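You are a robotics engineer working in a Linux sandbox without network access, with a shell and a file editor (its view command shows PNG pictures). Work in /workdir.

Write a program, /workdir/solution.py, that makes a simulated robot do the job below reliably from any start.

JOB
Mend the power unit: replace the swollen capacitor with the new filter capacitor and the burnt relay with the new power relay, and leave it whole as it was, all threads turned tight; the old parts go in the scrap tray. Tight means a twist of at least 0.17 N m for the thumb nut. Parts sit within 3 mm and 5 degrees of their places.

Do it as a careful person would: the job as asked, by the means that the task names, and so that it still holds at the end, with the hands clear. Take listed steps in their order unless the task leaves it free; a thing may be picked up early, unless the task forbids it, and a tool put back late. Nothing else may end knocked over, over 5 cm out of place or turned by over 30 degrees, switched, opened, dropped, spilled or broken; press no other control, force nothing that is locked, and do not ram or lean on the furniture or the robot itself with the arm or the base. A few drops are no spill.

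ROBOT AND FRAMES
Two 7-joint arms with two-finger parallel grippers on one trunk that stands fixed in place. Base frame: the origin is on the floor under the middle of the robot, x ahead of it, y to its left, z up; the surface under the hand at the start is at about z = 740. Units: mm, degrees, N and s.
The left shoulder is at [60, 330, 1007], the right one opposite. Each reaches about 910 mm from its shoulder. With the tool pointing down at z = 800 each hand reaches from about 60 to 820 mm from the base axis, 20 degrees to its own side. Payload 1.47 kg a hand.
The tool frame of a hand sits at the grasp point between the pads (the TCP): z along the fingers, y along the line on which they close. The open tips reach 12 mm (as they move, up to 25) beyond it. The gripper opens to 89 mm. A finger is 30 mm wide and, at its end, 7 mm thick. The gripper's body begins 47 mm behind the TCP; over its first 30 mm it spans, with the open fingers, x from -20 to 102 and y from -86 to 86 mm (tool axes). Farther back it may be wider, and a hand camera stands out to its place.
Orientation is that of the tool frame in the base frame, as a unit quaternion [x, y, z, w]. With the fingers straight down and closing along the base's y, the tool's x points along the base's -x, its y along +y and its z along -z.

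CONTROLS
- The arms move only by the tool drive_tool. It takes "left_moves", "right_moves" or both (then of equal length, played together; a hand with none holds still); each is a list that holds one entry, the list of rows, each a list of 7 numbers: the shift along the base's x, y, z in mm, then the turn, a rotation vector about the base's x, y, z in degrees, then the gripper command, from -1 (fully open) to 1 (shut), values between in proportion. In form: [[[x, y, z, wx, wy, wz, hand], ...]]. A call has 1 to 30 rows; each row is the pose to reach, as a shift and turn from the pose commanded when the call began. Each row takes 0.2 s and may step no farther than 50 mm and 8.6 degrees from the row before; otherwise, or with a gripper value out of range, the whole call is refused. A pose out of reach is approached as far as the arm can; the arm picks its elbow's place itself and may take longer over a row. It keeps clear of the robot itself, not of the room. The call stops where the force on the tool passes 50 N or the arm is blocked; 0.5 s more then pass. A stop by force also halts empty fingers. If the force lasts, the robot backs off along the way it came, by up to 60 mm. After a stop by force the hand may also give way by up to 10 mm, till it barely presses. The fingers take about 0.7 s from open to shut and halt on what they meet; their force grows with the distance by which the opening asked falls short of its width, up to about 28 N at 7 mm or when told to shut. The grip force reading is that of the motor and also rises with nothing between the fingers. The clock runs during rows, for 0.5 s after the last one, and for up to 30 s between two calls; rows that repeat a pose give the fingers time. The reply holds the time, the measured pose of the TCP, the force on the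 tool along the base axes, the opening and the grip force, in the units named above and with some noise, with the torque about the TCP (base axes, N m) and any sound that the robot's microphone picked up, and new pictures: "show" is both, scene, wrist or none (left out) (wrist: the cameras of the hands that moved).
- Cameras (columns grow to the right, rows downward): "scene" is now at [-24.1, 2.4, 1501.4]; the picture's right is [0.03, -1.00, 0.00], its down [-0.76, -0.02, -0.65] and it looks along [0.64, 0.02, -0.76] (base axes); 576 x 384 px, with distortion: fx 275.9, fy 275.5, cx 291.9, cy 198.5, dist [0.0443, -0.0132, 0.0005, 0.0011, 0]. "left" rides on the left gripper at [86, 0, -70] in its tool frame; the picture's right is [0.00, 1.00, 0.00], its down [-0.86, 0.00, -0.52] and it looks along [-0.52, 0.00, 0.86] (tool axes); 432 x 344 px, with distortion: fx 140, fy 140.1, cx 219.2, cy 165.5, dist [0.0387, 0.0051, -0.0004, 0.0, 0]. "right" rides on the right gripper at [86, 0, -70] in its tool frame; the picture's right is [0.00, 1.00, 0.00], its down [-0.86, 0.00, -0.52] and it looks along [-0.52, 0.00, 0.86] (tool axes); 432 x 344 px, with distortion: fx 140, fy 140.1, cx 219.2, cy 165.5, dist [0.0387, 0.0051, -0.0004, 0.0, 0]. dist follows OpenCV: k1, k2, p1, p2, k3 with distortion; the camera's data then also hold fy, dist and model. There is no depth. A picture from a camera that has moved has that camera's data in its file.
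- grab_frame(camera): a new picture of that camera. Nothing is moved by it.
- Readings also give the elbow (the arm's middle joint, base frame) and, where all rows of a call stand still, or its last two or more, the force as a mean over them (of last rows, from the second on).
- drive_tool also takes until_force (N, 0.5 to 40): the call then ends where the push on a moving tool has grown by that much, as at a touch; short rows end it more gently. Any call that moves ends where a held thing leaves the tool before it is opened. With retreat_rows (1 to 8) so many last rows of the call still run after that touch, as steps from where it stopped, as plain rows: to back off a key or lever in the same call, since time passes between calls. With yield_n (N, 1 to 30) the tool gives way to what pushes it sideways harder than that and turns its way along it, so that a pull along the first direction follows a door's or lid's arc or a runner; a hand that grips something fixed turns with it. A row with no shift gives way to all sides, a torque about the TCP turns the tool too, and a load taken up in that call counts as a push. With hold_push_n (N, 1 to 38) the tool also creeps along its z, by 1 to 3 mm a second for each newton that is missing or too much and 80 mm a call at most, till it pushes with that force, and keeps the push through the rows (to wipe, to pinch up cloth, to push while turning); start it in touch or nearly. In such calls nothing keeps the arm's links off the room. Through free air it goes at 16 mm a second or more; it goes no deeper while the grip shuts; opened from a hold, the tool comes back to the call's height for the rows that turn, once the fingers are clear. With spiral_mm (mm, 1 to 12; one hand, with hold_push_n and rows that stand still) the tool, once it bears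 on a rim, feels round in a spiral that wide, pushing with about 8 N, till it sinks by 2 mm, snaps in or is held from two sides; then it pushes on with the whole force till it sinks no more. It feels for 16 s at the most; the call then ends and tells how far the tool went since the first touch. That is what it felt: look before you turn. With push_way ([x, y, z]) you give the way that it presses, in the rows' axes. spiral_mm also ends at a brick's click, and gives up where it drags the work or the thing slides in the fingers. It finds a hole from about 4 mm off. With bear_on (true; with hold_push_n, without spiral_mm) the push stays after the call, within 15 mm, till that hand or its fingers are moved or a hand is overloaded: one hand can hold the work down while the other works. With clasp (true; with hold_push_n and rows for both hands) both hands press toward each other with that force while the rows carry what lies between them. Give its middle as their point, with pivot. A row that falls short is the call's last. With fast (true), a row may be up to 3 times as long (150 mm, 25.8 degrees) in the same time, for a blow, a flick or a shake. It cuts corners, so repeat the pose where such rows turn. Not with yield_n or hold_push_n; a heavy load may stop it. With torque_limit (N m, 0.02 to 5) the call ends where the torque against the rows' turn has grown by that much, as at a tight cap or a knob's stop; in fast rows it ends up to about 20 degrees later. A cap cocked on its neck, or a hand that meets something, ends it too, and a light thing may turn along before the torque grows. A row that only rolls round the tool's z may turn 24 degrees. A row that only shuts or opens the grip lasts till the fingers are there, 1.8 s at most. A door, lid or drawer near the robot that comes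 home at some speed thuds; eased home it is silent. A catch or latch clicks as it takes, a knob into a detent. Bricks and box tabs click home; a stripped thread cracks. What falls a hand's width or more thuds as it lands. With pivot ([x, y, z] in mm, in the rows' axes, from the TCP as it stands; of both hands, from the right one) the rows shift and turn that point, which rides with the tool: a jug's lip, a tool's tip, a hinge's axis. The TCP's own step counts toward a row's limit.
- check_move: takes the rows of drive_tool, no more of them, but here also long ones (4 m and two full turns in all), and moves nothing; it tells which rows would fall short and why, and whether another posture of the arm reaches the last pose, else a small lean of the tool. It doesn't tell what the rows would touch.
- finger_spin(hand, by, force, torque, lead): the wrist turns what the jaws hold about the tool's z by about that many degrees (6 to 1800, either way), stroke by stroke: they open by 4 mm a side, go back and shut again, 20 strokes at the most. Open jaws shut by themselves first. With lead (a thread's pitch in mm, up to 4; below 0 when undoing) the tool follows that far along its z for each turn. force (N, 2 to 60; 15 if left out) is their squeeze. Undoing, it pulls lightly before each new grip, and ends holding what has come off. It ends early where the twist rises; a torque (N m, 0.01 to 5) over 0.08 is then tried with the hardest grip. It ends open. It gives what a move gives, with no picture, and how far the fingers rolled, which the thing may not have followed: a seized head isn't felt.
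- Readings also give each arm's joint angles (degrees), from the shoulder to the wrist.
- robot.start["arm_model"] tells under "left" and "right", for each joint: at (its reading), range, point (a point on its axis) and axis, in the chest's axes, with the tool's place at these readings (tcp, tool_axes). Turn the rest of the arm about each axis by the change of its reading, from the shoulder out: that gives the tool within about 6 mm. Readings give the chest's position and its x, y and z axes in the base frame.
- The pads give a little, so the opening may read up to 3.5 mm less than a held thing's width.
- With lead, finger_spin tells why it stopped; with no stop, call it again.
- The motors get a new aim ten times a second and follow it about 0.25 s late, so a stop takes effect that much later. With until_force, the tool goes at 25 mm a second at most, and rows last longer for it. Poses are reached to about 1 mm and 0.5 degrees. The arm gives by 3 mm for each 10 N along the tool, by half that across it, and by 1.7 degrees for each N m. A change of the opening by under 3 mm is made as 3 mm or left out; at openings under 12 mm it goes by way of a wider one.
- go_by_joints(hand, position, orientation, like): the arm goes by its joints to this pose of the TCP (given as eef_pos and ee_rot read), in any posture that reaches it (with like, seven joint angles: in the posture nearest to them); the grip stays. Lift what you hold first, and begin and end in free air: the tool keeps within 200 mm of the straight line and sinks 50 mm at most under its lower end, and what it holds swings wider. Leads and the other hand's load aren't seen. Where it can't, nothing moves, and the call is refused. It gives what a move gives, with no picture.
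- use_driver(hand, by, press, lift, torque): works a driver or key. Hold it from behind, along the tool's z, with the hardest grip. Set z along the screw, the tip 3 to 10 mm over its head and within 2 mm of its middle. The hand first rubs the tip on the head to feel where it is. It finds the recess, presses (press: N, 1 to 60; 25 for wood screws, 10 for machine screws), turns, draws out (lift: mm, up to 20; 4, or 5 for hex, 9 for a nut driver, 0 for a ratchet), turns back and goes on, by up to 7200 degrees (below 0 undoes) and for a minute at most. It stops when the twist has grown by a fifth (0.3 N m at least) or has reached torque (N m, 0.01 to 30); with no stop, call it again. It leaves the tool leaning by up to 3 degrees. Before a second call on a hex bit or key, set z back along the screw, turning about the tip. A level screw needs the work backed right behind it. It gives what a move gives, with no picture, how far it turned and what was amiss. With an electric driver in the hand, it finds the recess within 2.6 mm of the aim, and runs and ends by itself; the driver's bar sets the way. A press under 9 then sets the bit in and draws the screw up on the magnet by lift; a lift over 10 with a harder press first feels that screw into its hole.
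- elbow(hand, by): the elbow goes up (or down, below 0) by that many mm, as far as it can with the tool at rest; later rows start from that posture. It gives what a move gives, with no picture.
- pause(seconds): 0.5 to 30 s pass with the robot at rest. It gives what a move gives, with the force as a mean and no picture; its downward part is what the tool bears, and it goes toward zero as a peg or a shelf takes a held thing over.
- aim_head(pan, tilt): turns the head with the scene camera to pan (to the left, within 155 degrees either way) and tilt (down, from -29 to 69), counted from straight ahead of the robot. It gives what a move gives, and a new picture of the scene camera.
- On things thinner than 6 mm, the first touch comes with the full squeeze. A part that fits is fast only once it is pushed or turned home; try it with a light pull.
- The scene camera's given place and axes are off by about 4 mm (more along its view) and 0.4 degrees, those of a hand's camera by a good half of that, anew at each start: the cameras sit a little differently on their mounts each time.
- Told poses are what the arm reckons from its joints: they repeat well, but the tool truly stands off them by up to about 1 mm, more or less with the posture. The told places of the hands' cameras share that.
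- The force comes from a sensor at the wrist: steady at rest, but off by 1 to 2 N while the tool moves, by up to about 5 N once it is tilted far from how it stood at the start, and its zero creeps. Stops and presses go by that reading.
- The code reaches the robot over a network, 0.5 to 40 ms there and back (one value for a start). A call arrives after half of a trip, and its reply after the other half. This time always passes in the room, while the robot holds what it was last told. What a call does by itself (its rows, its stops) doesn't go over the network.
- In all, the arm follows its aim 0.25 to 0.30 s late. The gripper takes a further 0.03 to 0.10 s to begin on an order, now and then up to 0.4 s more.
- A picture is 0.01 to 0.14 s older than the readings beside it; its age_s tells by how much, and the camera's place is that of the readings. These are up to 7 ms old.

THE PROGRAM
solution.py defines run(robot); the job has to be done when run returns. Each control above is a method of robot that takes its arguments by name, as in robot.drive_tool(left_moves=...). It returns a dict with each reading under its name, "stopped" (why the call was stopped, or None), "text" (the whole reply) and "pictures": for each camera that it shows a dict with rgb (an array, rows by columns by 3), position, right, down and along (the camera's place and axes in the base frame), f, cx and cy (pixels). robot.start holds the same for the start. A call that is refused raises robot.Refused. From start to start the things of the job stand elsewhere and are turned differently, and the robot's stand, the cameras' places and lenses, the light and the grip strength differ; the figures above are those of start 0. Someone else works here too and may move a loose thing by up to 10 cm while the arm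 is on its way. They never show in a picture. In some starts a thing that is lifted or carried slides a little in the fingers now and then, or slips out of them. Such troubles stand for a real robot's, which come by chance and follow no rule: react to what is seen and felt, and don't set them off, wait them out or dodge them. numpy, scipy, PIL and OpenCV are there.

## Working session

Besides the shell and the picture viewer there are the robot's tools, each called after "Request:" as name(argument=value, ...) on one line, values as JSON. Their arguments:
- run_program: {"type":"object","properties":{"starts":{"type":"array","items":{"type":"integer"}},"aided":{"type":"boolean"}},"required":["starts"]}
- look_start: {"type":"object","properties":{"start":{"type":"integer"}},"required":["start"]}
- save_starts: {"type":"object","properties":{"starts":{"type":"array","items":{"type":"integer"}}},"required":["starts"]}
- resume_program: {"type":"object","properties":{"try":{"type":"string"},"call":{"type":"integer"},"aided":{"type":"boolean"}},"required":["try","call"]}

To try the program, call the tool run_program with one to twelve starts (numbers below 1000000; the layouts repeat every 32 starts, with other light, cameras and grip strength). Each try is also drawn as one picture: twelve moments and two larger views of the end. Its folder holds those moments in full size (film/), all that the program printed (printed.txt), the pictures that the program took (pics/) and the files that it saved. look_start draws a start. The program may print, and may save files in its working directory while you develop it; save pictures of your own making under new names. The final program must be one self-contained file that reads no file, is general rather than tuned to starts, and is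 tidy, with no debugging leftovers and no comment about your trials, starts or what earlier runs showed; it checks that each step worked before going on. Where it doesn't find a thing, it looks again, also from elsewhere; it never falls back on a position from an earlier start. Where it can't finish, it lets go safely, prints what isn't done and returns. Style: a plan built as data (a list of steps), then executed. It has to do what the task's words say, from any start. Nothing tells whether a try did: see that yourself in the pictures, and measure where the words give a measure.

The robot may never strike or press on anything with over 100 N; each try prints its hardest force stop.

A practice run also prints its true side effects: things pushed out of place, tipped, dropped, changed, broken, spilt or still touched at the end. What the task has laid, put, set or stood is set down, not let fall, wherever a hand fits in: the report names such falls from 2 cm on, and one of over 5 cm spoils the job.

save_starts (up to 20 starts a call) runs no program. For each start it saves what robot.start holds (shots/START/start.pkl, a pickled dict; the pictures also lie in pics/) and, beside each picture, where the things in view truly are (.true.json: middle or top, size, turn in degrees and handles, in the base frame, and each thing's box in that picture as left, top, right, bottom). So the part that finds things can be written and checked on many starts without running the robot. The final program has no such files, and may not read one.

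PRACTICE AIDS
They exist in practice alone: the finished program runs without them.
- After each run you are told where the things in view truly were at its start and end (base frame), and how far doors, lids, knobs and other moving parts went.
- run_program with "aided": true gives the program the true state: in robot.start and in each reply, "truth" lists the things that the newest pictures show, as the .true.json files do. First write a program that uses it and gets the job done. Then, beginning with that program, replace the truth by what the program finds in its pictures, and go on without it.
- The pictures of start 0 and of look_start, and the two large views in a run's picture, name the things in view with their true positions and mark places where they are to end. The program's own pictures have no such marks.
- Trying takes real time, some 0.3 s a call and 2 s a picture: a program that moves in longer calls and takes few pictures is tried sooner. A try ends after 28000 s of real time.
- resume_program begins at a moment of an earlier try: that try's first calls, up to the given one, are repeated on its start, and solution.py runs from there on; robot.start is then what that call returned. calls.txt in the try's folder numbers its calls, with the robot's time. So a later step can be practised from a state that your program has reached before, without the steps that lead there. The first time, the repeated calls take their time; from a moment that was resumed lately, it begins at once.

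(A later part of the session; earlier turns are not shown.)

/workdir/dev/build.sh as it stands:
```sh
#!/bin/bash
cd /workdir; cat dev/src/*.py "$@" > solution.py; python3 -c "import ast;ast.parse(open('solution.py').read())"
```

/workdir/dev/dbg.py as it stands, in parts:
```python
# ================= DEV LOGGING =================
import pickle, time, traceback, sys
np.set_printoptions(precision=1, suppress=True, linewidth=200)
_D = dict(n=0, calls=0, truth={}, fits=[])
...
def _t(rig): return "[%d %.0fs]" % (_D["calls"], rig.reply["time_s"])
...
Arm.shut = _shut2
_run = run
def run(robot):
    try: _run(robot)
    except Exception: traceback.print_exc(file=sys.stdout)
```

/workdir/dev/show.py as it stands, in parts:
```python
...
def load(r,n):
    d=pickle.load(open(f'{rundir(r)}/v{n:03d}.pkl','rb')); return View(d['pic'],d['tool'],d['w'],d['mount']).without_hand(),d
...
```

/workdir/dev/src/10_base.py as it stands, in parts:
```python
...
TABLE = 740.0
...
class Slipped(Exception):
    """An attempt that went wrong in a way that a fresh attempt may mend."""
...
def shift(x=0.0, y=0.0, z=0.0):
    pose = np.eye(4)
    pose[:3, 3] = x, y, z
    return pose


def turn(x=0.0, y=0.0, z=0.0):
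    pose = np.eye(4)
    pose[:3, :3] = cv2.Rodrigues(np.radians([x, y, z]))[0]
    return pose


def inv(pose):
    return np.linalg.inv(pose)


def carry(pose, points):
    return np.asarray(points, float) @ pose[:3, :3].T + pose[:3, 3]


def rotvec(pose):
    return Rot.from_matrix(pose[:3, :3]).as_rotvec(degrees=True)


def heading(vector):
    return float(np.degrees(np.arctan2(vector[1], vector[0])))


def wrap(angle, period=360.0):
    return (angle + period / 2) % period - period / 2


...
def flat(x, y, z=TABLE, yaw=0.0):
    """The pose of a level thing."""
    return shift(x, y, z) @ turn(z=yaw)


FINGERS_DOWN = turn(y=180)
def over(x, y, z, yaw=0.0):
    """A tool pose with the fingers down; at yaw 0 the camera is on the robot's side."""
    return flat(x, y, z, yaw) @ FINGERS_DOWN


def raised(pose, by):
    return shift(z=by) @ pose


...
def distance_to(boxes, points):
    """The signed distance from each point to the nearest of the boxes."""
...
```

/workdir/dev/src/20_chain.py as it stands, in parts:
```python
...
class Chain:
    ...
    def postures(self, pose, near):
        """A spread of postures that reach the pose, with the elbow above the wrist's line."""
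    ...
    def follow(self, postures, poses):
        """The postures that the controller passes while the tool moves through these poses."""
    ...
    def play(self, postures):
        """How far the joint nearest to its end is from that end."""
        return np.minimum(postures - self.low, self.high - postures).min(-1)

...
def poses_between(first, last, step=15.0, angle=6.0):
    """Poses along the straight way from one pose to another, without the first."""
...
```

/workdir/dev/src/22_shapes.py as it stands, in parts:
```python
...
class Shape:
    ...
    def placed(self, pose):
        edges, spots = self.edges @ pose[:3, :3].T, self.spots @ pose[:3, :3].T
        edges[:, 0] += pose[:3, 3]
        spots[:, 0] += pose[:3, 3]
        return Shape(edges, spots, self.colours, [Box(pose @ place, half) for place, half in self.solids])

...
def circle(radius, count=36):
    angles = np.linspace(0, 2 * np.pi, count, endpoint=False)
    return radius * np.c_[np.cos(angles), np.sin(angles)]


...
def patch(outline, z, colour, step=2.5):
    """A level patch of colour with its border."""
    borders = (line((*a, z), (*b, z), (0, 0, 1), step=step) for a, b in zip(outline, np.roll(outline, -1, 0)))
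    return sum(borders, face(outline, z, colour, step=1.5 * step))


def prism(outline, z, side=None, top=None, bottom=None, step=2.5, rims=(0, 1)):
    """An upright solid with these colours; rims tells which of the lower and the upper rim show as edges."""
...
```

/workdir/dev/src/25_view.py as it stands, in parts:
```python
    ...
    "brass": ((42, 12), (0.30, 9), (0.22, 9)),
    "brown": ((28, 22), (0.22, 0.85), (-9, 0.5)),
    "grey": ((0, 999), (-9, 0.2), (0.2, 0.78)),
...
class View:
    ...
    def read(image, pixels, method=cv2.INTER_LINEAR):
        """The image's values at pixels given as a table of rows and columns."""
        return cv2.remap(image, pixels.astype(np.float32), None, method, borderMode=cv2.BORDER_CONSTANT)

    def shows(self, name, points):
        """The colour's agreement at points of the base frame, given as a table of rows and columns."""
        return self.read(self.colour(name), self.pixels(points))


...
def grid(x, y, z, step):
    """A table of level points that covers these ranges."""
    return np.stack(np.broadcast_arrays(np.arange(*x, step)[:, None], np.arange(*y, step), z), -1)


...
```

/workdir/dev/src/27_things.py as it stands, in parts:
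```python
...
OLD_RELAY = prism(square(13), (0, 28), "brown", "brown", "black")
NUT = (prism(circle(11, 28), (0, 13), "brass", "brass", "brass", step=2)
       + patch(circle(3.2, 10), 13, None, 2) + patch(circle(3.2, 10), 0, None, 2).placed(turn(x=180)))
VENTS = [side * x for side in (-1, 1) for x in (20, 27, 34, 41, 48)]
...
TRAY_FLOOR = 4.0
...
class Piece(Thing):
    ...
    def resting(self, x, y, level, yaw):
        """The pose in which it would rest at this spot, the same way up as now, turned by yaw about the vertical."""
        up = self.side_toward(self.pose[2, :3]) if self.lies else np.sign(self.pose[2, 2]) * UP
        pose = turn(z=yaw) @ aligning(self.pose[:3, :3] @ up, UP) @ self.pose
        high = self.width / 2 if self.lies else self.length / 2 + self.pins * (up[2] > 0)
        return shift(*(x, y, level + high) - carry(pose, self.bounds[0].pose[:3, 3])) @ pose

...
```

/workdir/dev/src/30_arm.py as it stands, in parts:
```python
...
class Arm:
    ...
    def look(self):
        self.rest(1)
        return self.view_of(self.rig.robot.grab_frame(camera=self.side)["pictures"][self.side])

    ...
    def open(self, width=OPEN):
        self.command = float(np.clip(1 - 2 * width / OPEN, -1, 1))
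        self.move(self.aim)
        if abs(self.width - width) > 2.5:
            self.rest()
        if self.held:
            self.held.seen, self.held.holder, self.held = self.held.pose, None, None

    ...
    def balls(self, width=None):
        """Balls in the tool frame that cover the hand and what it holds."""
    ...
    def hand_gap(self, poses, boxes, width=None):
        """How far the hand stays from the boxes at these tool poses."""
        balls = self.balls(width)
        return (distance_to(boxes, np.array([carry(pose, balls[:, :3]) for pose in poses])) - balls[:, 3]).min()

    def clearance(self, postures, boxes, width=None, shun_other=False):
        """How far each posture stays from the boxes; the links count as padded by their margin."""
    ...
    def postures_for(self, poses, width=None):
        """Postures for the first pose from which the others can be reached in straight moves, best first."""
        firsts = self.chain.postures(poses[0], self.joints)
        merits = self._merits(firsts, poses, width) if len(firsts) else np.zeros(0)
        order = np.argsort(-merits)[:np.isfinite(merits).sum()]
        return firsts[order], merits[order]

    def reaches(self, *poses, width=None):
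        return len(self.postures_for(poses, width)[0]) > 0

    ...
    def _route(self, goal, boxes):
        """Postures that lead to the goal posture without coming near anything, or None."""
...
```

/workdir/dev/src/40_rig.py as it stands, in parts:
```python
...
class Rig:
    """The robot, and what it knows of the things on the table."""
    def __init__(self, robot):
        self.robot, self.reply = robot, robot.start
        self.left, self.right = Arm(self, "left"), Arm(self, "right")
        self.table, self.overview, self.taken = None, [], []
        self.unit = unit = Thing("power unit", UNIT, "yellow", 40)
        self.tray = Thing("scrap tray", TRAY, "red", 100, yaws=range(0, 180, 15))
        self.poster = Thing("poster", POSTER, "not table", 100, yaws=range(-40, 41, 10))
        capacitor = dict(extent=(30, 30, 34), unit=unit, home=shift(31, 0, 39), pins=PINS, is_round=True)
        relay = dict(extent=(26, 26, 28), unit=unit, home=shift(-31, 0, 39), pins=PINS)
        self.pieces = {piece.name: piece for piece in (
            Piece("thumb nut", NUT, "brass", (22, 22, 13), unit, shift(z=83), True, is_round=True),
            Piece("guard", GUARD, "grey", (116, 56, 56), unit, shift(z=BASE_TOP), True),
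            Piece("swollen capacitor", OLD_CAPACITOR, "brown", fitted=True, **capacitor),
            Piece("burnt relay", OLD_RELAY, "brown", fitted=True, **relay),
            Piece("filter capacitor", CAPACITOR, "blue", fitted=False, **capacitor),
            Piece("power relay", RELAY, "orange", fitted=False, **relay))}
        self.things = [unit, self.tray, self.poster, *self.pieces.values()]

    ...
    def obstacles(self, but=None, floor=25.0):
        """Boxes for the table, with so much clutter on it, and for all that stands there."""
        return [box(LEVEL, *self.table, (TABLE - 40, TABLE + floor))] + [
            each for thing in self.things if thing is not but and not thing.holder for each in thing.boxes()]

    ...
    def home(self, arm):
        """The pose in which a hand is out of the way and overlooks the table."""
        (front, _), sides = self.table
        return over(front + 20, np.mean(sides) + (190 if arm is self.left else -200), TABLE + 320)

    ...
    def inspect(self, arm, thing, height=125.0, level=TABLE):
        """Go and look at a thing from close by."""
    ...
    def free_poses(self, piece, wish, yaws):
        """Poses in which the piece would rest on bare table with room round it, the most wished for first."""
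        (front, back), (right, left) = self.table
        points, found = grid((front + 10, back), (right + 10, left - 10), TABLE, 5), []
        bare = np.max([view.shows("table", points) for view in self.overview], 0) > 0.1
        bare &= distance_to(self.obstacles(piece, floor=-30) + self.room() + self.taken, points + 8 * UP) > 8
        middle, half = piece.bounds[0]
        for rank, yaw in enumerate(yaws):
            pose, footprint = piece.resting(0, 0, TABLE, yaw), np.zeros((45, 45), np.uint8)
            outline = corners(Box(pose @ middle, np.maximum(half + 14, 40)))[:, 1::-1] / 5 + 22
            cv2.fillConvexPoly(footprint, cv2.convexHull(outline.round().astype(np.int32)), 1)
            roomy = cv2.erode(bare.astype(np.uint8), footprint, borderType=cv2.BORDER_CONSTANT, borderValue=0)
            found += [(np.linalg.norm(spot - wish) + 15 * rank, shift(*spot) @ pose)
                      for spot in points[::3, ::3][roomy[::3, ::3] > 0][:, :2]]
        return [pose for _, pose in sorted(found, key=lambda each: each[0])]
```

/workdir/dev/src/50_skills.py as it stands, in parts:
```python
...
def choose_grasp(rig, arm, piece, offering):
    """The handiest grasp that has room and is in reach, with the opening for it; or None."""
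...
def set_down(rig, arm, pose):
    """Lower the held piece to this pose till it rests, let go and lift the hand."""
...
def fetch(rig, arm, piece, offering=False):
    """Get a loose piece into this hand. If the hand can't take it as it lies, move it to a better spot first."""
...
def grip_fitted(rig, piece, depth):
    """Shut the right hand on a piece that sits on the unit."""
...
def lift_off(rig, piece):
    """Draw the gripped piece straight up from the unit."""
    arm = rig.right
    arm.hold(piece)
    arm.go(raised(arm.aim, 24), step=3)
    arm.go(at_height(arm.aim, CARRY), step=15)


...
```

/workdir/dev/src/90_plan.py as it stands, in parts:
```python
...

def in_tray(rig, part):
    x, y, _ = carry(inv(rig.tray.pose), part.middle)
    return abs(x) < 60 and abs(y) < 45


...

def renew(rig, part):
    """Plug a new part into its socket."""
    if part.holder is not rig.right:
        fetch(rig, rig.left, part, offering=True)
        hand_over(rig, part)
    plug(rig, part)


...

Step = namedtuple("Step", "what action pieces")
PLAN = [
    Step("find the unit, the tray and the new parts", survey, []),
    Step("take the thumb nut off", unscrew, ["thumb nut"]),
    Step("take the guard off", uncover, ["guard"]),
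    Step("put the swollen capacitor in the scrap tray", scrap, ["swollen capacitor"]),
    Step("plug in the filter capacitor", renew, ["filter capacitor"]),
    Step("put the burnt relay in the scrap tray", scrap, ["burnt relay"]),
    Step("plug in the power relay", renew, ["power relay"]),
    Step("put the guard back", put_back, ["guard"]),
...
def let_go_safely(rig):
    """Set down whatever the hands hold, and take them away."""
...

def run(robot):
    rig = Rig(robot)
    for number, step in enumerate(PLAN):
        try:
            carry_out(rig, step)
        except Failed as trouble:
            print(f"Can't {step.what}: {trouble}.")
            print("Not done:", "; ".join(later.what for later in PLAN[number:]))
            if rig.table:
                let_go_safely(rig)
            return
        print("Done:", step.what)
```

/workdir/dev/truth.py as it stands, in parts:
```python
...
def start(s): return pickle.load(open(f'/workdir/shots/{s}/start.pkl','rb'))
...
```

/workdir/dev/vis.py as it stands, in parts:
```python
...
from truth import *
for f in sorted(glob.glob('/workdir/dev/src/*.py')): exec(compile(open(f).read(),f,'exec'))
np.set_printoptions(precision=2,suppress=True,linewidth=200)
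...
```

View /workdir/v/m.png

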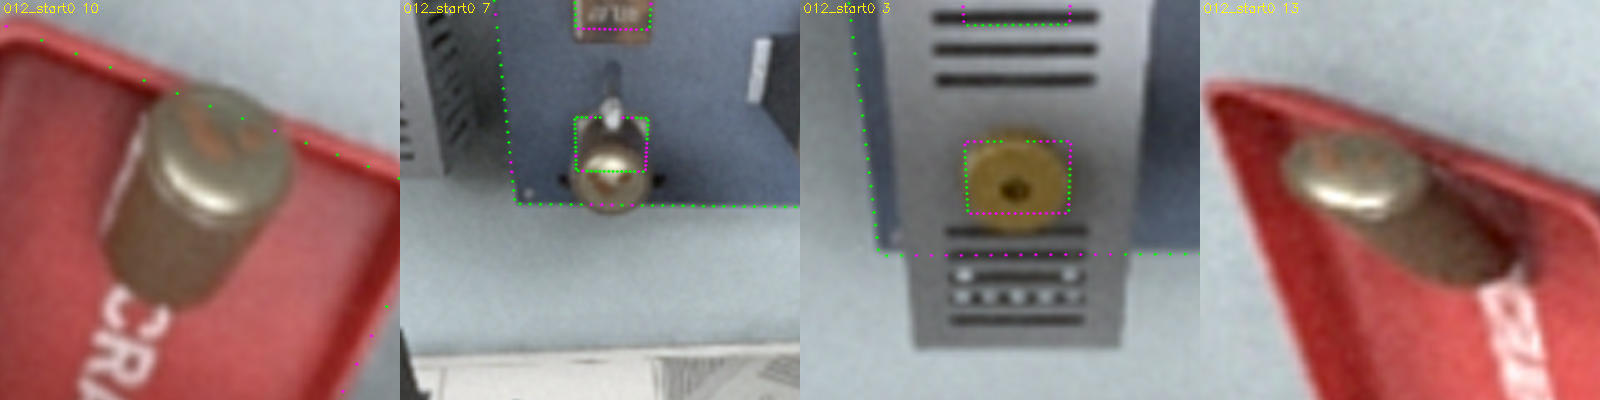

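```bash
cd /workdir/dev; python3 - <<'E'
def sub(p,*pairs):
    s=open('src/'+p).read()
    for a,b in pairs:
        assert a in s,a
        s=s.replace(a,b)
    open('src/'+p,'w').write(s)
sub('25_view.py',('"brown": ((28, 22), (0.22, 0.85), (-9, 0.5)),','"brown": ((33, 22), (0.13, 0.68), (-9, 0.8)),'))
sub('27_things.py',('''NUT = (prism(circle(11, 28), (0, 13), "brass", "brass", "brass", step=2)
       + patch(circle(3.2, 10), 13, None, 2) + patch(circle(3.2, 10), 0, None, 2).placed(turn(x=180)))''','''NUT = prism(circle(11, 28), (4, 13), "brass", "brass", "brass", step=2) + patch(circle(3.2, 10), 13, None, 2)'''))
sub('40_rig.py',('''            found += [(np.linalg.norm(spot - wish) + 15 * rank, shift(*spot) @ pose)
                      for spot in points[::3, ::3][roomy[::3, ::3] > 0][:, :2]]
''','''            spare = 5 * cv2.distanceTransform(roomy, cv2.DIST_L2, 3)[::3, ::3]
            found += [(np.linalg.norm(spot - wish) + 15 * rank - 6 * min(extra, 30), shift(*spot) @ pose)
                      for spot, extra in zip(points[::3, ::3, :2][spare > 0], spare[spare > 0])]
'''),
('self.table, self.overview, self.taken = None, [], []','self.table, self.overview, self.taken, self.scrap = None, [], [], np.zeros((0, 3))'))
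s=open('src/90_plan.py').read()
a=s.index("def in_tray("); b=s.index("def renew(")
s=s[:a]+'''def pull(rig, part):
    """Pull an old part from its socket."""
    if part.fitted:
        grip_fitted(rig, part, 21)
        lift_off(rig, part)


def tray_has_gained(rig):
    """Look into the tray, and tell whether there is more scrap in it than at the last look."""
    rig.right.open()
    view, points = rig.inspect(rig.right, rig.tray, 150), grid((-60, 61), (-45, 46), 18, 3)
    scrap = points[view.shows("brown", carry(rig.tray.pose, points)) > 0.3]
    if len(scrap) < len(rig.scrap) + 30:
        return False
    rig.scrap = scrap
    return True


def discard(rig, part):
    """Set an old part down on a free spot in the tray."""
    arm = rig.right
    if part.pose is None and tray_has_gained(rig):
        return
    fetch(rig, arm, part)
    rig.inspect(arm, rig.tray, 150)
    tray, boxes = rig.tray.pose, rig.room() + rig.obstacles(floor=-5)
    spots = grid((-40, 41), (-20, 21), 0, 10).reshape(-1, 3)
    room = np.linalg.norm(spots[:, None, :2] - rig.scrap[:, :2], axis=-1)
    room = np.sort(np.c_[room, np.full((len(spots), 4), 45)], 1)[:, 3]
    along = wrap(heading(tray[:3, 0]) - heading(-arm.pose[:3, 0]), 180)
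    for spot in spots[np.argsort(0.2 * np.linalg.norm(spots, axis=1) - room)]:
        for yaw in (along, wrap(along + 90, 180)):
            pose = part.resting(*carry(tray, spot)[:2], TABLE + TRAY_FLOOR, yaw)
            way = [raised(pose, up) @ inv(part.grip) for up in (70, 0)]
            if arm.hand_gap(way, boxes, part.width + 16) > -2 and arm.reaches(*way):
                set_down(rig, arm, pose)
                part.seen = None
                if tray_has_gained(rig):
                    return
                raise Slipped(f"the {part.name} isn't in the scrap tray")
    raise Slipped("there is no free spot in the scrap tray")


'''+s[b:]
s=s.replace('''    Step("put the swollen capacitor in the scrap tray", scrap, ["swollen capacitor"]),
''','''    Step("pull the swollen capacitor", pull, ["swollen capacitor"]),
    Step("put the swollen capacitor in the scrap tray", discard, ["swollen capacitor"], vital=False),
''').replace('''    Step("put the burnt relay in the scrap tray", scrap, ["burnt relay"]),
''','''    Step("pull the burnt relay", pull, ["burnt relay"]),
    Step("put the burnt relay in the scrap tray", discard, ["burnt relay"], vital=False),
''').replace('''Step = namedtuple("Step", "what action pieces")''','''# The steps after a vital one can't be taken unless it has worked.
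Step = namedtuple("Step", "what action pieces vital", defaults=[True])''')
a=s.index("def run(robot)")
s=s[:a]+'''def run(robot):
    rig, undone = Rig(robot), list(PLAN)
    for step in PLAN:
        try:
            carry_out(rig, step)
            undone.remove(step)
        except Failed as trouble:
            print(f"Can't {step.what}: {trouble}.")
            if rig.table:
                let_go_safely(rig)
            if step.vital:
                break
    print("Not done: " + "; ".join(step.what for step in undone) if undone else "The power unit is mended.")
'''
open('src/90_plan.py','w').write(s)
s=open('dbg.py').read()
s=s.replace("_run = run\n",'''_co = carry_out
def carry_out(rig, step):
    t = time.time(); print("==", step.what, _t(rig)); _co(rig, step); print("   real %.0fs" % (time.time() - t))
_thg = tray_has_gained
def tray_has_gained(rig):
    n = len(rig.scrap); r = _thg(rig); print("   tray", n, len(rig.scrap), r); return r
_run = run
''')
# full log goes to a file, only troubles to the screen
s=s.replace("import pickle, time, traceback, sys\n",'''import pickle, time, traceback, sys, builtins
_log = open("log.txt", "w", buffering=1)
def print(*a, **k):
    builtins.print(*a, file=_log)
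    if isinstance(a[0], str) and not a[0].startswith(("[", " ", "=")): builtins.print(*a)
''').replace("traceback.print_exc(file=sys.stdout)","print(traceback.format_exc())")
open('dbg.py','w').write(s)
E
cat > sub.py <<'E'
def sub(p,*pairs):
    p='/workdir/dev/'+(p if p=='dbg.py' else 'src/'+p); s=open(p).read()
    for a,b in pairs:
        assert s.count(a)==1,(s.count(a),a)
        s=s.replace(a,b)
    open(p,'w').write(s)
def between(p,a,b,new):
    p='/workdir/dev/'+(p if p=='dbg.py' else 'src/'+p); s=open(p).read(); i=s.index(a); j=s.index(b,i) if b else len(s)
    open(p,'w').write(s[:i]+new+s[j:])
E
./build.sh dev/dbg.py
```

```text
(no output)
```

Request:
run_program(starts=[0,1,2], aided=true)

```text
start 0: the program ran to its end; ended at 371 s after 120 calls; force stops 0; side effects: none; picture: runs/013_start0/film.png
truly, at the start (base frame, mm): vented guard middle [615.0, 32.0, 795.0], turned -90.0 degrees; filter capacitor middle [683.0, 349.0, 755.0], turned -145.0 degrees; power relay middle [520.0, 245.0, 753.0], turned -159.0 degrees; thumb nut middle [615.0, 32.0, 829.0], turned -90.0 degrees; burnt relay middle [584.0, 32.0, 788.0], turned -90.0 degrees; psu scrap top [558.0, -181.0, 744.0], turned -19.0 degrees; scrap tray middle [558.0, -181.0, 751.0], turned -19.0 degrees; power unit middle [615.0, 80.0, 785.0], turned -90.0 degrees
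truly, at the end (base frame, mm): vented guard middle [730.0, -140.0, 768.0], turned 0.0 degrees; filter capacitor middle [683.0, 349.0, 755.0], turned -145.0 degrees; power relay middle [520.0, 245.0, 753.0], turned -159.0 degrees; thumb nut middle [474.0, -34.0, 746.0], turned -96.0 degrees; swollen capacitor middle [581.0, -182.0, 759.0], turned -103.0 degrees; burnt relay middle [582.0, 31.0, 788.0], turned -91.0 degrees; psu scrap top [558.0, -181.0, 744.0], turned -19.0 degrees; scrap tray middle [558.0, -181.0, 751.0], turned -19.0 degrees; power unit middle [614.0, 79.0, 785.0], turned -91.0 degrees; spares holder middle [702.0, 265.0, 747.0], turned -92.0 degrees
truly, parts that move: socket clamp turns from 0 (shut) to 105 (open) degrees: -0 at the start, -0 to -0 on the way, -0 at the end
plug in the filter capacitor: the left arm has no free way to [667. 339. 827.]
plug in the filter capacitor: the left arm has no free way to [667. 339. 827.]
plug in the filter capacitor: the left arm has no free way to [668. 339. 827.]
plug in the filter capacitor: the left arm has no free way to [668. 339. 826.]
plug in the filter capacitor: the left arm has no free way to [668. 339. 826.]
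plug in the filter capacitor: the left arm has no free way to [668. 339. 826.]
Can't plug in the filter capacitor: 6 attempts went wrong.
Not done: plug in the filter capacitor; pull the burnt relay; put the burnt relay in the scrap tray; plug in the power relay; put the guard back; screw the thumb nut tight; take the hands clear

start 1: the program ran to its end; ended at 37 s after 30 calls; force stops 0; side effects: none; picture: runs/013_start1/film.png
truly, at the start (base frame, mm): vented guard middle [665.0, 82.0, 795.0], turned -90.0 degrees; filter capacitor middle [530.0, 141.0, 755.0], turned -57.0 degrees; power relay middle [673.0, 276.0, 753.0], turned 155.0 degrees; thumb nut middle [665.0, 82.0, 829.0], turned -90.0 degrees; psu scrap top [690.0, -87.0, 744.0], turned -6.0 degrees; power unit middle [665.0, 130.0, 785.0], turned -90.0 degrees; spares holder middle [631.0, 371.0, 747.0], turned -82.0 degrees; scrap tray middle [690.0, -87.0, 751.0], turned -6.0 degrees
truly, at the end (base frame, mm): vented guard middle [665.0, 82.0, 795.0], turned -90.0 degrees; filter capacitor middle [530.0, 141.0, 755.0], turned -57.0 degrees; power relay middle [673.0, 276.0, 753.0], turned 155.0 degrees; thumb nut middle [665.0, 82.0, 829.0], turned -90.0 degrees; burnt relay middle [634.0, 82.0, 788.0], turned -90.0 degrees; psu scrap top [690.0, -87.0, 744.0], turned -6.0 degrees; spares holder middle [631.0, 371.0, 747.0], turned -82.0 degrees; scrap tray middle [690.0, -87.0, 751.0], turned -6.0 degrees; power unit middle [665.0, 130.0, 785.0], turned -90.0 degrees
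take the thumb nut off: the right arm has no free way to [662.  82. 915.]
take the thumb nut off: the right arm has no free way to [662.  82. 915.]
take the thumb nut off: the right arm has no free way to [662.  82. 915.]
take the thumb nut off: the right arm has no free way to [662.  82. 915.]
take the thumb nut off: the right arm has no free way to [662.  82. 915.]
take the thumb nut off: the right arm has no free way to [662.  82. 915.]
Can't take the thumb nut off: 6 attempts went wrong.
Not done: take the thumb nut off; take the guard off; pull the swollen capacitor; put the swollen capacitor in the scrap tray; plug in the filter capacitor; pull the burnt relay; put the burnt relay in the scrap tray; plug in the power relay; put the guard back; screw the thumb nut tight; take the hands clear

start 2: the program ran to its end; ended at 237 s after 58 calls; force stops 0; side effects: none; picture: runs/013_start2/film.png
truly, at the start (base frame, mm): vented guard middle [665.0, 32.0, 795.0], turned -90.0 degrees; filter capacitor middle [545.0, 52.0, 755.0], turned 151.0 degrees; power relay middle [524.0, 255.0, 753.0], turned -87.0 degrees; thumb nut middle [665.0, 32.0, 829.0], turned -90.0 degrees; psu scrap top [653.0, -182.0, 744.0], turned -14.0 degrees; scrap tray middle [653.0, -182.0, 751.0], turned -14.0 degrees; microfibre cloth middle [623.0, -512.0, 853.0], its own corners [[530.0, -415.0, 853.0], [524.0, -600.0, 853.0], [710.0, -607.0, 853.0], [716.0, -422.0, 853.0]], 100% lying open; power unit middle [665.0, 80.0, 785.0], turned -90.0 degrees
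truly, at the end (base frame, mm): vented guard middle [665.0, 32.0, 795.0], turned -90.0 degrees; filter capacitor middle [545.0, 52.0, 755.0], turned 151.0 degrees; power relay middle [524.0, 255.0, 753.0], turned -87.0 degrees; thumb nut middle [525.0, -50.0, 746.0], turned -93.0 degrees; burnt relay middle [634.0, 32.0, 788.0], turned -90.0 degrees; psu scrap top [653.0, -182.0, 744.0], turned -14.0 degrees; scrap tray middle [653.0, -182.0, 751.0], turned -14.0 degrees; power unit middle [665.0, 80.0, 785.0], turned -90.0 degrees; spares holder middle [720.0, 314.0, 747.0], turned -97.0 degrees
take the guard off: the right arm has no free way to [666.  32. 915.]
take the guard off: the right arm has no free way to [666.  32. 915.]
take the guard off: the right arm has no free way to [666.  32. 915.]
take the guard off: the right arm has no free way to [666.  32. 915.]
take the guard off: the right arm has no free way to [666.  32. 915.]
take the guard off: the right arm has no free way to [666.  32. 915.]
Can't take the guard off: 6 attempts went wrong.
Not done: take the guard off; pull the swollen capacitor; put the swollen capacitor in the scrap tray; plug in the filter capacitor; pull the burnt relay; put the burnt relay in the scrap tray; plug in the power relay; put the guard back; screw the thumb nut tight; take the hands clear
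```

```bash
cd /workdir; grep -h real runs/013_start0/log.txt | tr '\n' ' '; grep -h "poster" runs/013_start*/log.txt; cd dev; cat > fake.py <<'E'
from show import *
class FR:
    class Refused(Exception): pass
def rig_at(r,n,s):
    v,d=load(r,n); R=FR(); R.start=dict(start(s%32)); g=Rig(R); g.table=d['table']
    for t in g.things:
        pose,fitted,holder=d['state'][t.name]; t.seen=pose; t.fitted=fitted
        if holder: a=getattr(g,holder); t.holder=a; a.held=t; t.grip=inv(d['tool'] if holder==d['side'] else d['other'])@pose
    if 'reply' in d: g.reply=d['reply']; g.left.aim=g.left.pose; g.right.aim=g.right.pose
    for a in (g.left,g.right): a.mounts=[(d['mount'],1)]*6
    return g,v,d
def why(arm,*poses,width=None):
    f=arm.chain.postures(poses[0],arm.joints); way=[p for a,b in zip(poses,poses[1:]) for p in poses_between(a,b,25,10)]
    P=arm.chain.follow(f,[poses[0]]+way); room=arm.rig.room(); hand=arm.balls(width)
    for q in P[::4]:
        m,r=arm.chain.balls(q,hand); r=r+arm.LINK_MARGIN*(np.arange(len(r))<10); G=np.array([(distance_to([b],m)-r).min(0) for b in room]); k=np.unravel_index(G.argmin(),G.shape)
        print(np.round(q[-1]),'play %.0f gap %.0f box %d ball %d'%(arm.chain.play(q).min(),G.min(),k[0],k[1]))
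E
cat > t12.py <<'E'
from fake import *
g,v,d=rig_at('013_start1',2,1)
for n in('poster','power_u'): nm,p=pickle.load(open(f'/workdir/runs/013_start1/f002_{n}.pkl','rb')); [setattr(t,'seen',p) for t in g.things if t.name==nm]
print(g.poster.pose[:3,3],rotvec(g.poster.pose)); why(g.right,over(662,82,915),over(662,82,850))
E
python3 t12.py
```

```text
   real 15s    real 186s    real 27s    real 15s    real 13s [9 12s] v2 spot poster at [804.5  -6.6 751.3] yaw -86.6 tilt 0 [1.52, 1.04, 0.9] 1.1s
[10 13s] v2 spot poster at [849.  128.9 751.6] yaw -95.0 tilt 0 [1.34, 1.12, 0.96] 0.9s
[10 13s] v2 spot poster at [849.7   6.8 751.6] yaw -81.1 tilt 0 [1.5, 1.11, 1.06] 1.0s
[848.99 128.9  740.56] [ 0.07 -0.09 -4.96]
```

```bash
cd /workdir/dev; cat > t12.py <<'E'
from fake import *
R=FR(); R.start=dict(start(0)); g=Rig(R)
def best(arm,*poses,w=50):
    q,m=arm.postures_for(poses,w)
    if not len(q): return '  -- '
    way=[p for a,b in zip(poses,poses[1:]) for p in poses_between(a,b,25,10)]; P=arm.chain.follow(q[:1],[poses[0]]+way)[0]
    return '%3.0f/e%3.0f'%(m[0],180-P[:,3].max() if 0 else 0)+str(np.round(P[-1]).astype(int)).replace('  ',' ')
for ux in(615,665):
  for uy in(80,130,180):
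    g.table=((ux-225,1095),(uy-395,uy+360)); g.poster.seen=flat(ux+130,uy-48); sy=uy-48
    print(ux,uy,'L nut',best(g.left,over(ux,sy,900),over(ux,sy,820)),'| 915',best(g.left,over(ux,sy,915),over(ux,sy,820))[:5])
    for dx in(31,-31):
      for lean in(20,25,30):
        T=lambda z,yaw:flat(ux+dx,sy,z)@turn(y=-lean)@turn(z=yaw)@FINGERS_DOWN@shift(z=-20)
        if lean==25 or (ux,uy)==(665,180): print('    R',dx,lean,'far',best(g.right,T(880,180),T(797,180)),'near',best(g.right,T(880,0),T(797,0))[:5])
E
python3 t12.py
```

```text
615 80 L nut  93/e  0[ 26  40  3  85  -3  55 -150] | 915  93/e
    R 31 25 far  88/e  0[ 36 39 -3 94 -27 28 56] near  91/e
    R -31 25 far  87/e  0[ 43 31 -6 107 -30 24 64] near  91/e
615 130 L nut  89/e  0[ 20  36  4  92  -3  52 -154] | 915  89/e
    R 31 25 far  88/e  0[ 40 45 -2 84 -25 34 58] near  91/e
    R -31 25 far  88/e  0[ 43 36 -2 98 -31 30 67] near  91/e
615 180 L nut  84/e  0[ 20  32  0  98  0  50 -160] | 915  84/e
    R 31 25 far  88/e  0[ 43 52 -2 72 -24 40 59] near  91/e
    R -31 25 far  87/e  0[ 49 43 -5 88 -26 35 65] near  91/e
665 80 L nut  90/e  0[ 25  50  3  67  -2  63 -153] | 915  90/e
    R 31 25 far  87/e  0[ 31 47  2 81 -27 33 52] near  91/e
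    R -31 25 far  88/e  0[ 39 38 -4 97 -26 27 57] near  91/e
665 130 L nut  87/e  0[ 20  45  3  76  -3  59 -156] | 915  87/e
    R 31 25 far  87/e  0[ 36 53  1 70 -24 39 53] near  91/e
    R -31 25 far  88/e  0[ 40 43 -2 87 -27 33 60] near  91/e
665 180 L nut  83/e  0[ -3  45  30  82 -24  59 -148] | 915  83/e
    R 31 20 far  74/e  0[ 36 69  8 40 -24 58 49] near  77/e
    R 31 25 far  88/e  0[ 41 62 -2 53 -20 47 51] near  91/e
    R 31 30 far  87/e  0[ 41 59 -2 61 -27 40 59] near  90/e
    R -31 20 far  89/e  0[ 43 52 -1 70 -18 45 54] near  92/e
    R -31 25 far  88/e  0[ 45 50 -3 75 -24 39 60] near  91/e
    R -31 30 far  87/e  0[ 46 48 -4 80 -32 34 68] near  90/e
```

```bash
cd /workdir/dev; tail -32 ../runs/013_start0/log.txt | head -12 | cut -c1-180; cat > t12.py <<'E'
from fake import *
g,v,d=rig_at('013_start0',11,0); L=g.left; cap=g.pieces['filter capacitor']
print(d['side'],d['tool'][:3,3],rotvec(d['tool']@inv(FINGERS_DOWN)))
q,m=L.postures_for([d['tool']]); print(q[:3],m[:3])
g.reply['left_joint angles']=q[0]; g.reply['left_eef_pos']=d['tool'][:3,3]; g.reply['left_ee_rot']=Rot.from_matrix(d['tool'][:3,:3]).as_quat(); L.aim=L.pose
tool,op=choose_grasp(g,L,cap,True); print(tool[:3,3],rotvec(tool@inv(FINGERS_DOWN)),op); g.reply['left_width']=op
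G,m=L.postures_for([tool@shift(z=-55),tool]); print(G[:4],m[:4]); B=g.room()+g.obstacles()
for goal in G[:2]:
    P=q[0]+np.linspace(0,1,14)[:,None]*(goal-q[0]); print(np.round(L.clearance(P,B,shun_other=True)), np.round(L.clearance(P,g.room())))
E
python3 t12.py
```

```text
[39 220s] shut right 56.0 grip 27.6 [-0.4 -0.1  0.8]
[46 232s] v6 held guard moved [ 1.2 -0.1  0.4] [ 0.1 -0.2  0. ] [1.65, 1.03] ERR [-0.1 -0.4  0.5] yaw 0.1 (tilt 0)
   real 27s
== pull the swollen capacitor [51 239s]
   mount right [-0.7 -2.   0.1] 0.93
[57 248s] v7 spot power unit at [614.8  79.7 785.4] yaw -90.1 tilt 0 ERR [-0.2 -0.3  0.4] yaw -0.1 (tilt 0) [1.67, 1.67, 1.67] 0.4s
[62 255s] shut right 30.0 grip 27.7 [-0.2  0.5  0.6]
[63 257s] drive_tool {'heard': 'pop'} None z 841.3 w 30.0
   real 15s
== put the swollen capacitor in the scrap tray [64 259s]
[67 261s] v8 spot scrap tray at [ 558.5 -180.4  751.3] yaw -18.9 tilt 0 ERR [0.5 0.6 0.3] yaw 0.1 (tilt 0) [1.71, 1.71, 1.59] 0.1s
[70 263s] v9 held swollen capacitor moved [ 7.  -0.1 -5.2] [  0.3 -18.8  -0.4] [1.44, 1.55] ERR [ 5.8 -0.  -5.5] yaw 0.6 (tilt 0)
left [684.3 351.8 880. ] [ 0.   -0.11  0.  ]
[[ 40.09  55.86 -67.31  80.18  51.56  77.25 151.38]
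 [ 39.76  55.18 -66.35  80.27  50.63  76.7  151.74]
 [ 39.02  53.79 -64.3   80.45  48.67  75.59 152.52]] [63.32 63.31 63.29]
[667.43 338.87 772.36] [-0.    0.01 37.15] 54
[[   9.45   35.62  -12.76   91.71    9.19   53.7  -149.3 ]
 [   8.74   35.53  -11.88   91.73    8.54   53.63 -148.91]
 [   8.47   35.49  -11.54   91.73    8.3    53.61 -148.76]
 [  16.52   36.97  -21.72   91.46   15.84   54.62 -153.31]] [83.3  81.68 81.04 76.48]
[ 55.  45.  22.  -2. -10.  -0.  25.  21.  23.  20.  18.  22.  28.  30.] [ 55.  45.  22.  -2. -10.  -0.  25.  24.  23.  24.  26.  28.  32.  30.]
[ 55.  45.  22.  -2. -10.  -1.  23.  20.  22.  20.  17.  21.  27.  28.] [ 55.  45.  22.  -2. -10.  -1.  24.  23.  22.  23.  25.  27.  31.  28.]
```

```bash
cd /workdir/dev; cat >> t12.py <<'E'
import time
for q0 in (q[0],q[len(q)//2],q[-1]):
    g.reply['left_joint angles']=q0; t=time.time(); print(q0,L._route(G[0],B),time.time()-t)
g.reply['right_joint angles']=g.right.postures_for([g.home(g.right)])[0][0]; g.reply['left_joint angles']=q[0];print(L._route(G[0],B))
E
python3 t12.py | tail -4; tail -20 ../runs/013_start0/log.txt | head -13| cut -c1-180; grep -n "go_by" ../runs/013_start0/calls.txt | tail -12 | tr '\n' ' '
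```

```text
[ 40.09  55.86 -67.31  80.18  51.56  77.25 151.38] [array([ 26.18,  39.3 , -42.36,  78.59,  35.77,  68.26,  -3.41]), array([   9.45,   35.62,  -12.76,   91.71,    9.19,   53.7 , -149.3 ])] 0.4005153179168701
[ 29.64  43.27 -45.13  81.99  31.68  67.71 160.36] [array([ 20.96,  33.01, -31.27,  79.49,  25.84,  63.49,   1.08]), array([   9.45,   35.62,  -12.76,   91.71,    9.19,   53.7 , -149.3 ])] 0.27509117126464844
[ 18.33  37.61 -27.7   82.89  18.42  63.89 167.45] [array([   9.45,   35.62,  -12.76,   91.71,    9.19,   53.7 , -149.3 ])] 0.005940675735473633
[array([ 26.18,  39.3 , -42.36,  78.59,  35.77,  68.26,  -3.41]), array([   9.45,   35.62,  -12.76,   91.71,    9.19,   53.7 , -149.3 ])]
   mount right [-0.6 -2.   0. ] 0.85
[79 274s] v10 spot scrap tray at [ 558.7 -180.6  751.8] yaw 161.7 tilt 0 ERR [0.7 0.4 0.8] yaw -179.3 (tilt 0) [1.46, 1.44, 1.4] 0.2s
   tray 0 131 True
   real 13s
== plug in the filter capacitor [79 274s]
   mount left [-1.7  0.2 -0.3] 0.98
[83 280s] v11 spot filter capacitor at [680.4 348.7 754.8] yaw -143.4 tilt 90 ERR [-2.6 -0.3 -0.2] yaw 1.6 (tilt 90) [1.11, 1.03, 0.77] 0.7s
plug in the filter capacitor: the left arm has no free way to [667. 339. 827.]
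[89 294s] v12 spot filter capacitor at [680.8 348.9 754.7] yaw -143.9 tilt 90 ERR [-2.2 -0.1 -0.3] yaw 1.1 (tilt 90) [1.08, 1.03, 1.02] 0.7s
plug in the filter capacitor: the left arm has no free way to [667. 339. 827.]
[95 308s] v13 spot filter capacitor at [681.3 348.8 754.4] yaw -144.0 tilt 90 ERR [-1.7 -0.2 -0.6] yaw 1.0 (tilt 90) [1.17, 1.05, 0.78] 0.7s
plug in the filter capacitor: the left arm has no free way to [668. 339. 827.]
[101 323s] v14 spot filter capacitor at [681.1 348.9 753.9] yaw -144.2 tilt 90 ERR [-1.9 -0.1 -1.1] yaw 0.8 (tilt 90) [1.17, 1.03, 0.7] 0.8s
2:2 3.6 s go_by_joints 3:3 6.0 s go_by_joints 4:4 8.2 s go_by_joints 5:5 10.5 s go_by_joints 42:42 227.4 s go_by_joints 43:43 229.3 s go_by_joints 44:44 231.3 s go_by_joints 53:53 242.8 s go_by_joints 54:54 245.2 s go_by_joints 55:55 247.6 s go_by_joints 
```

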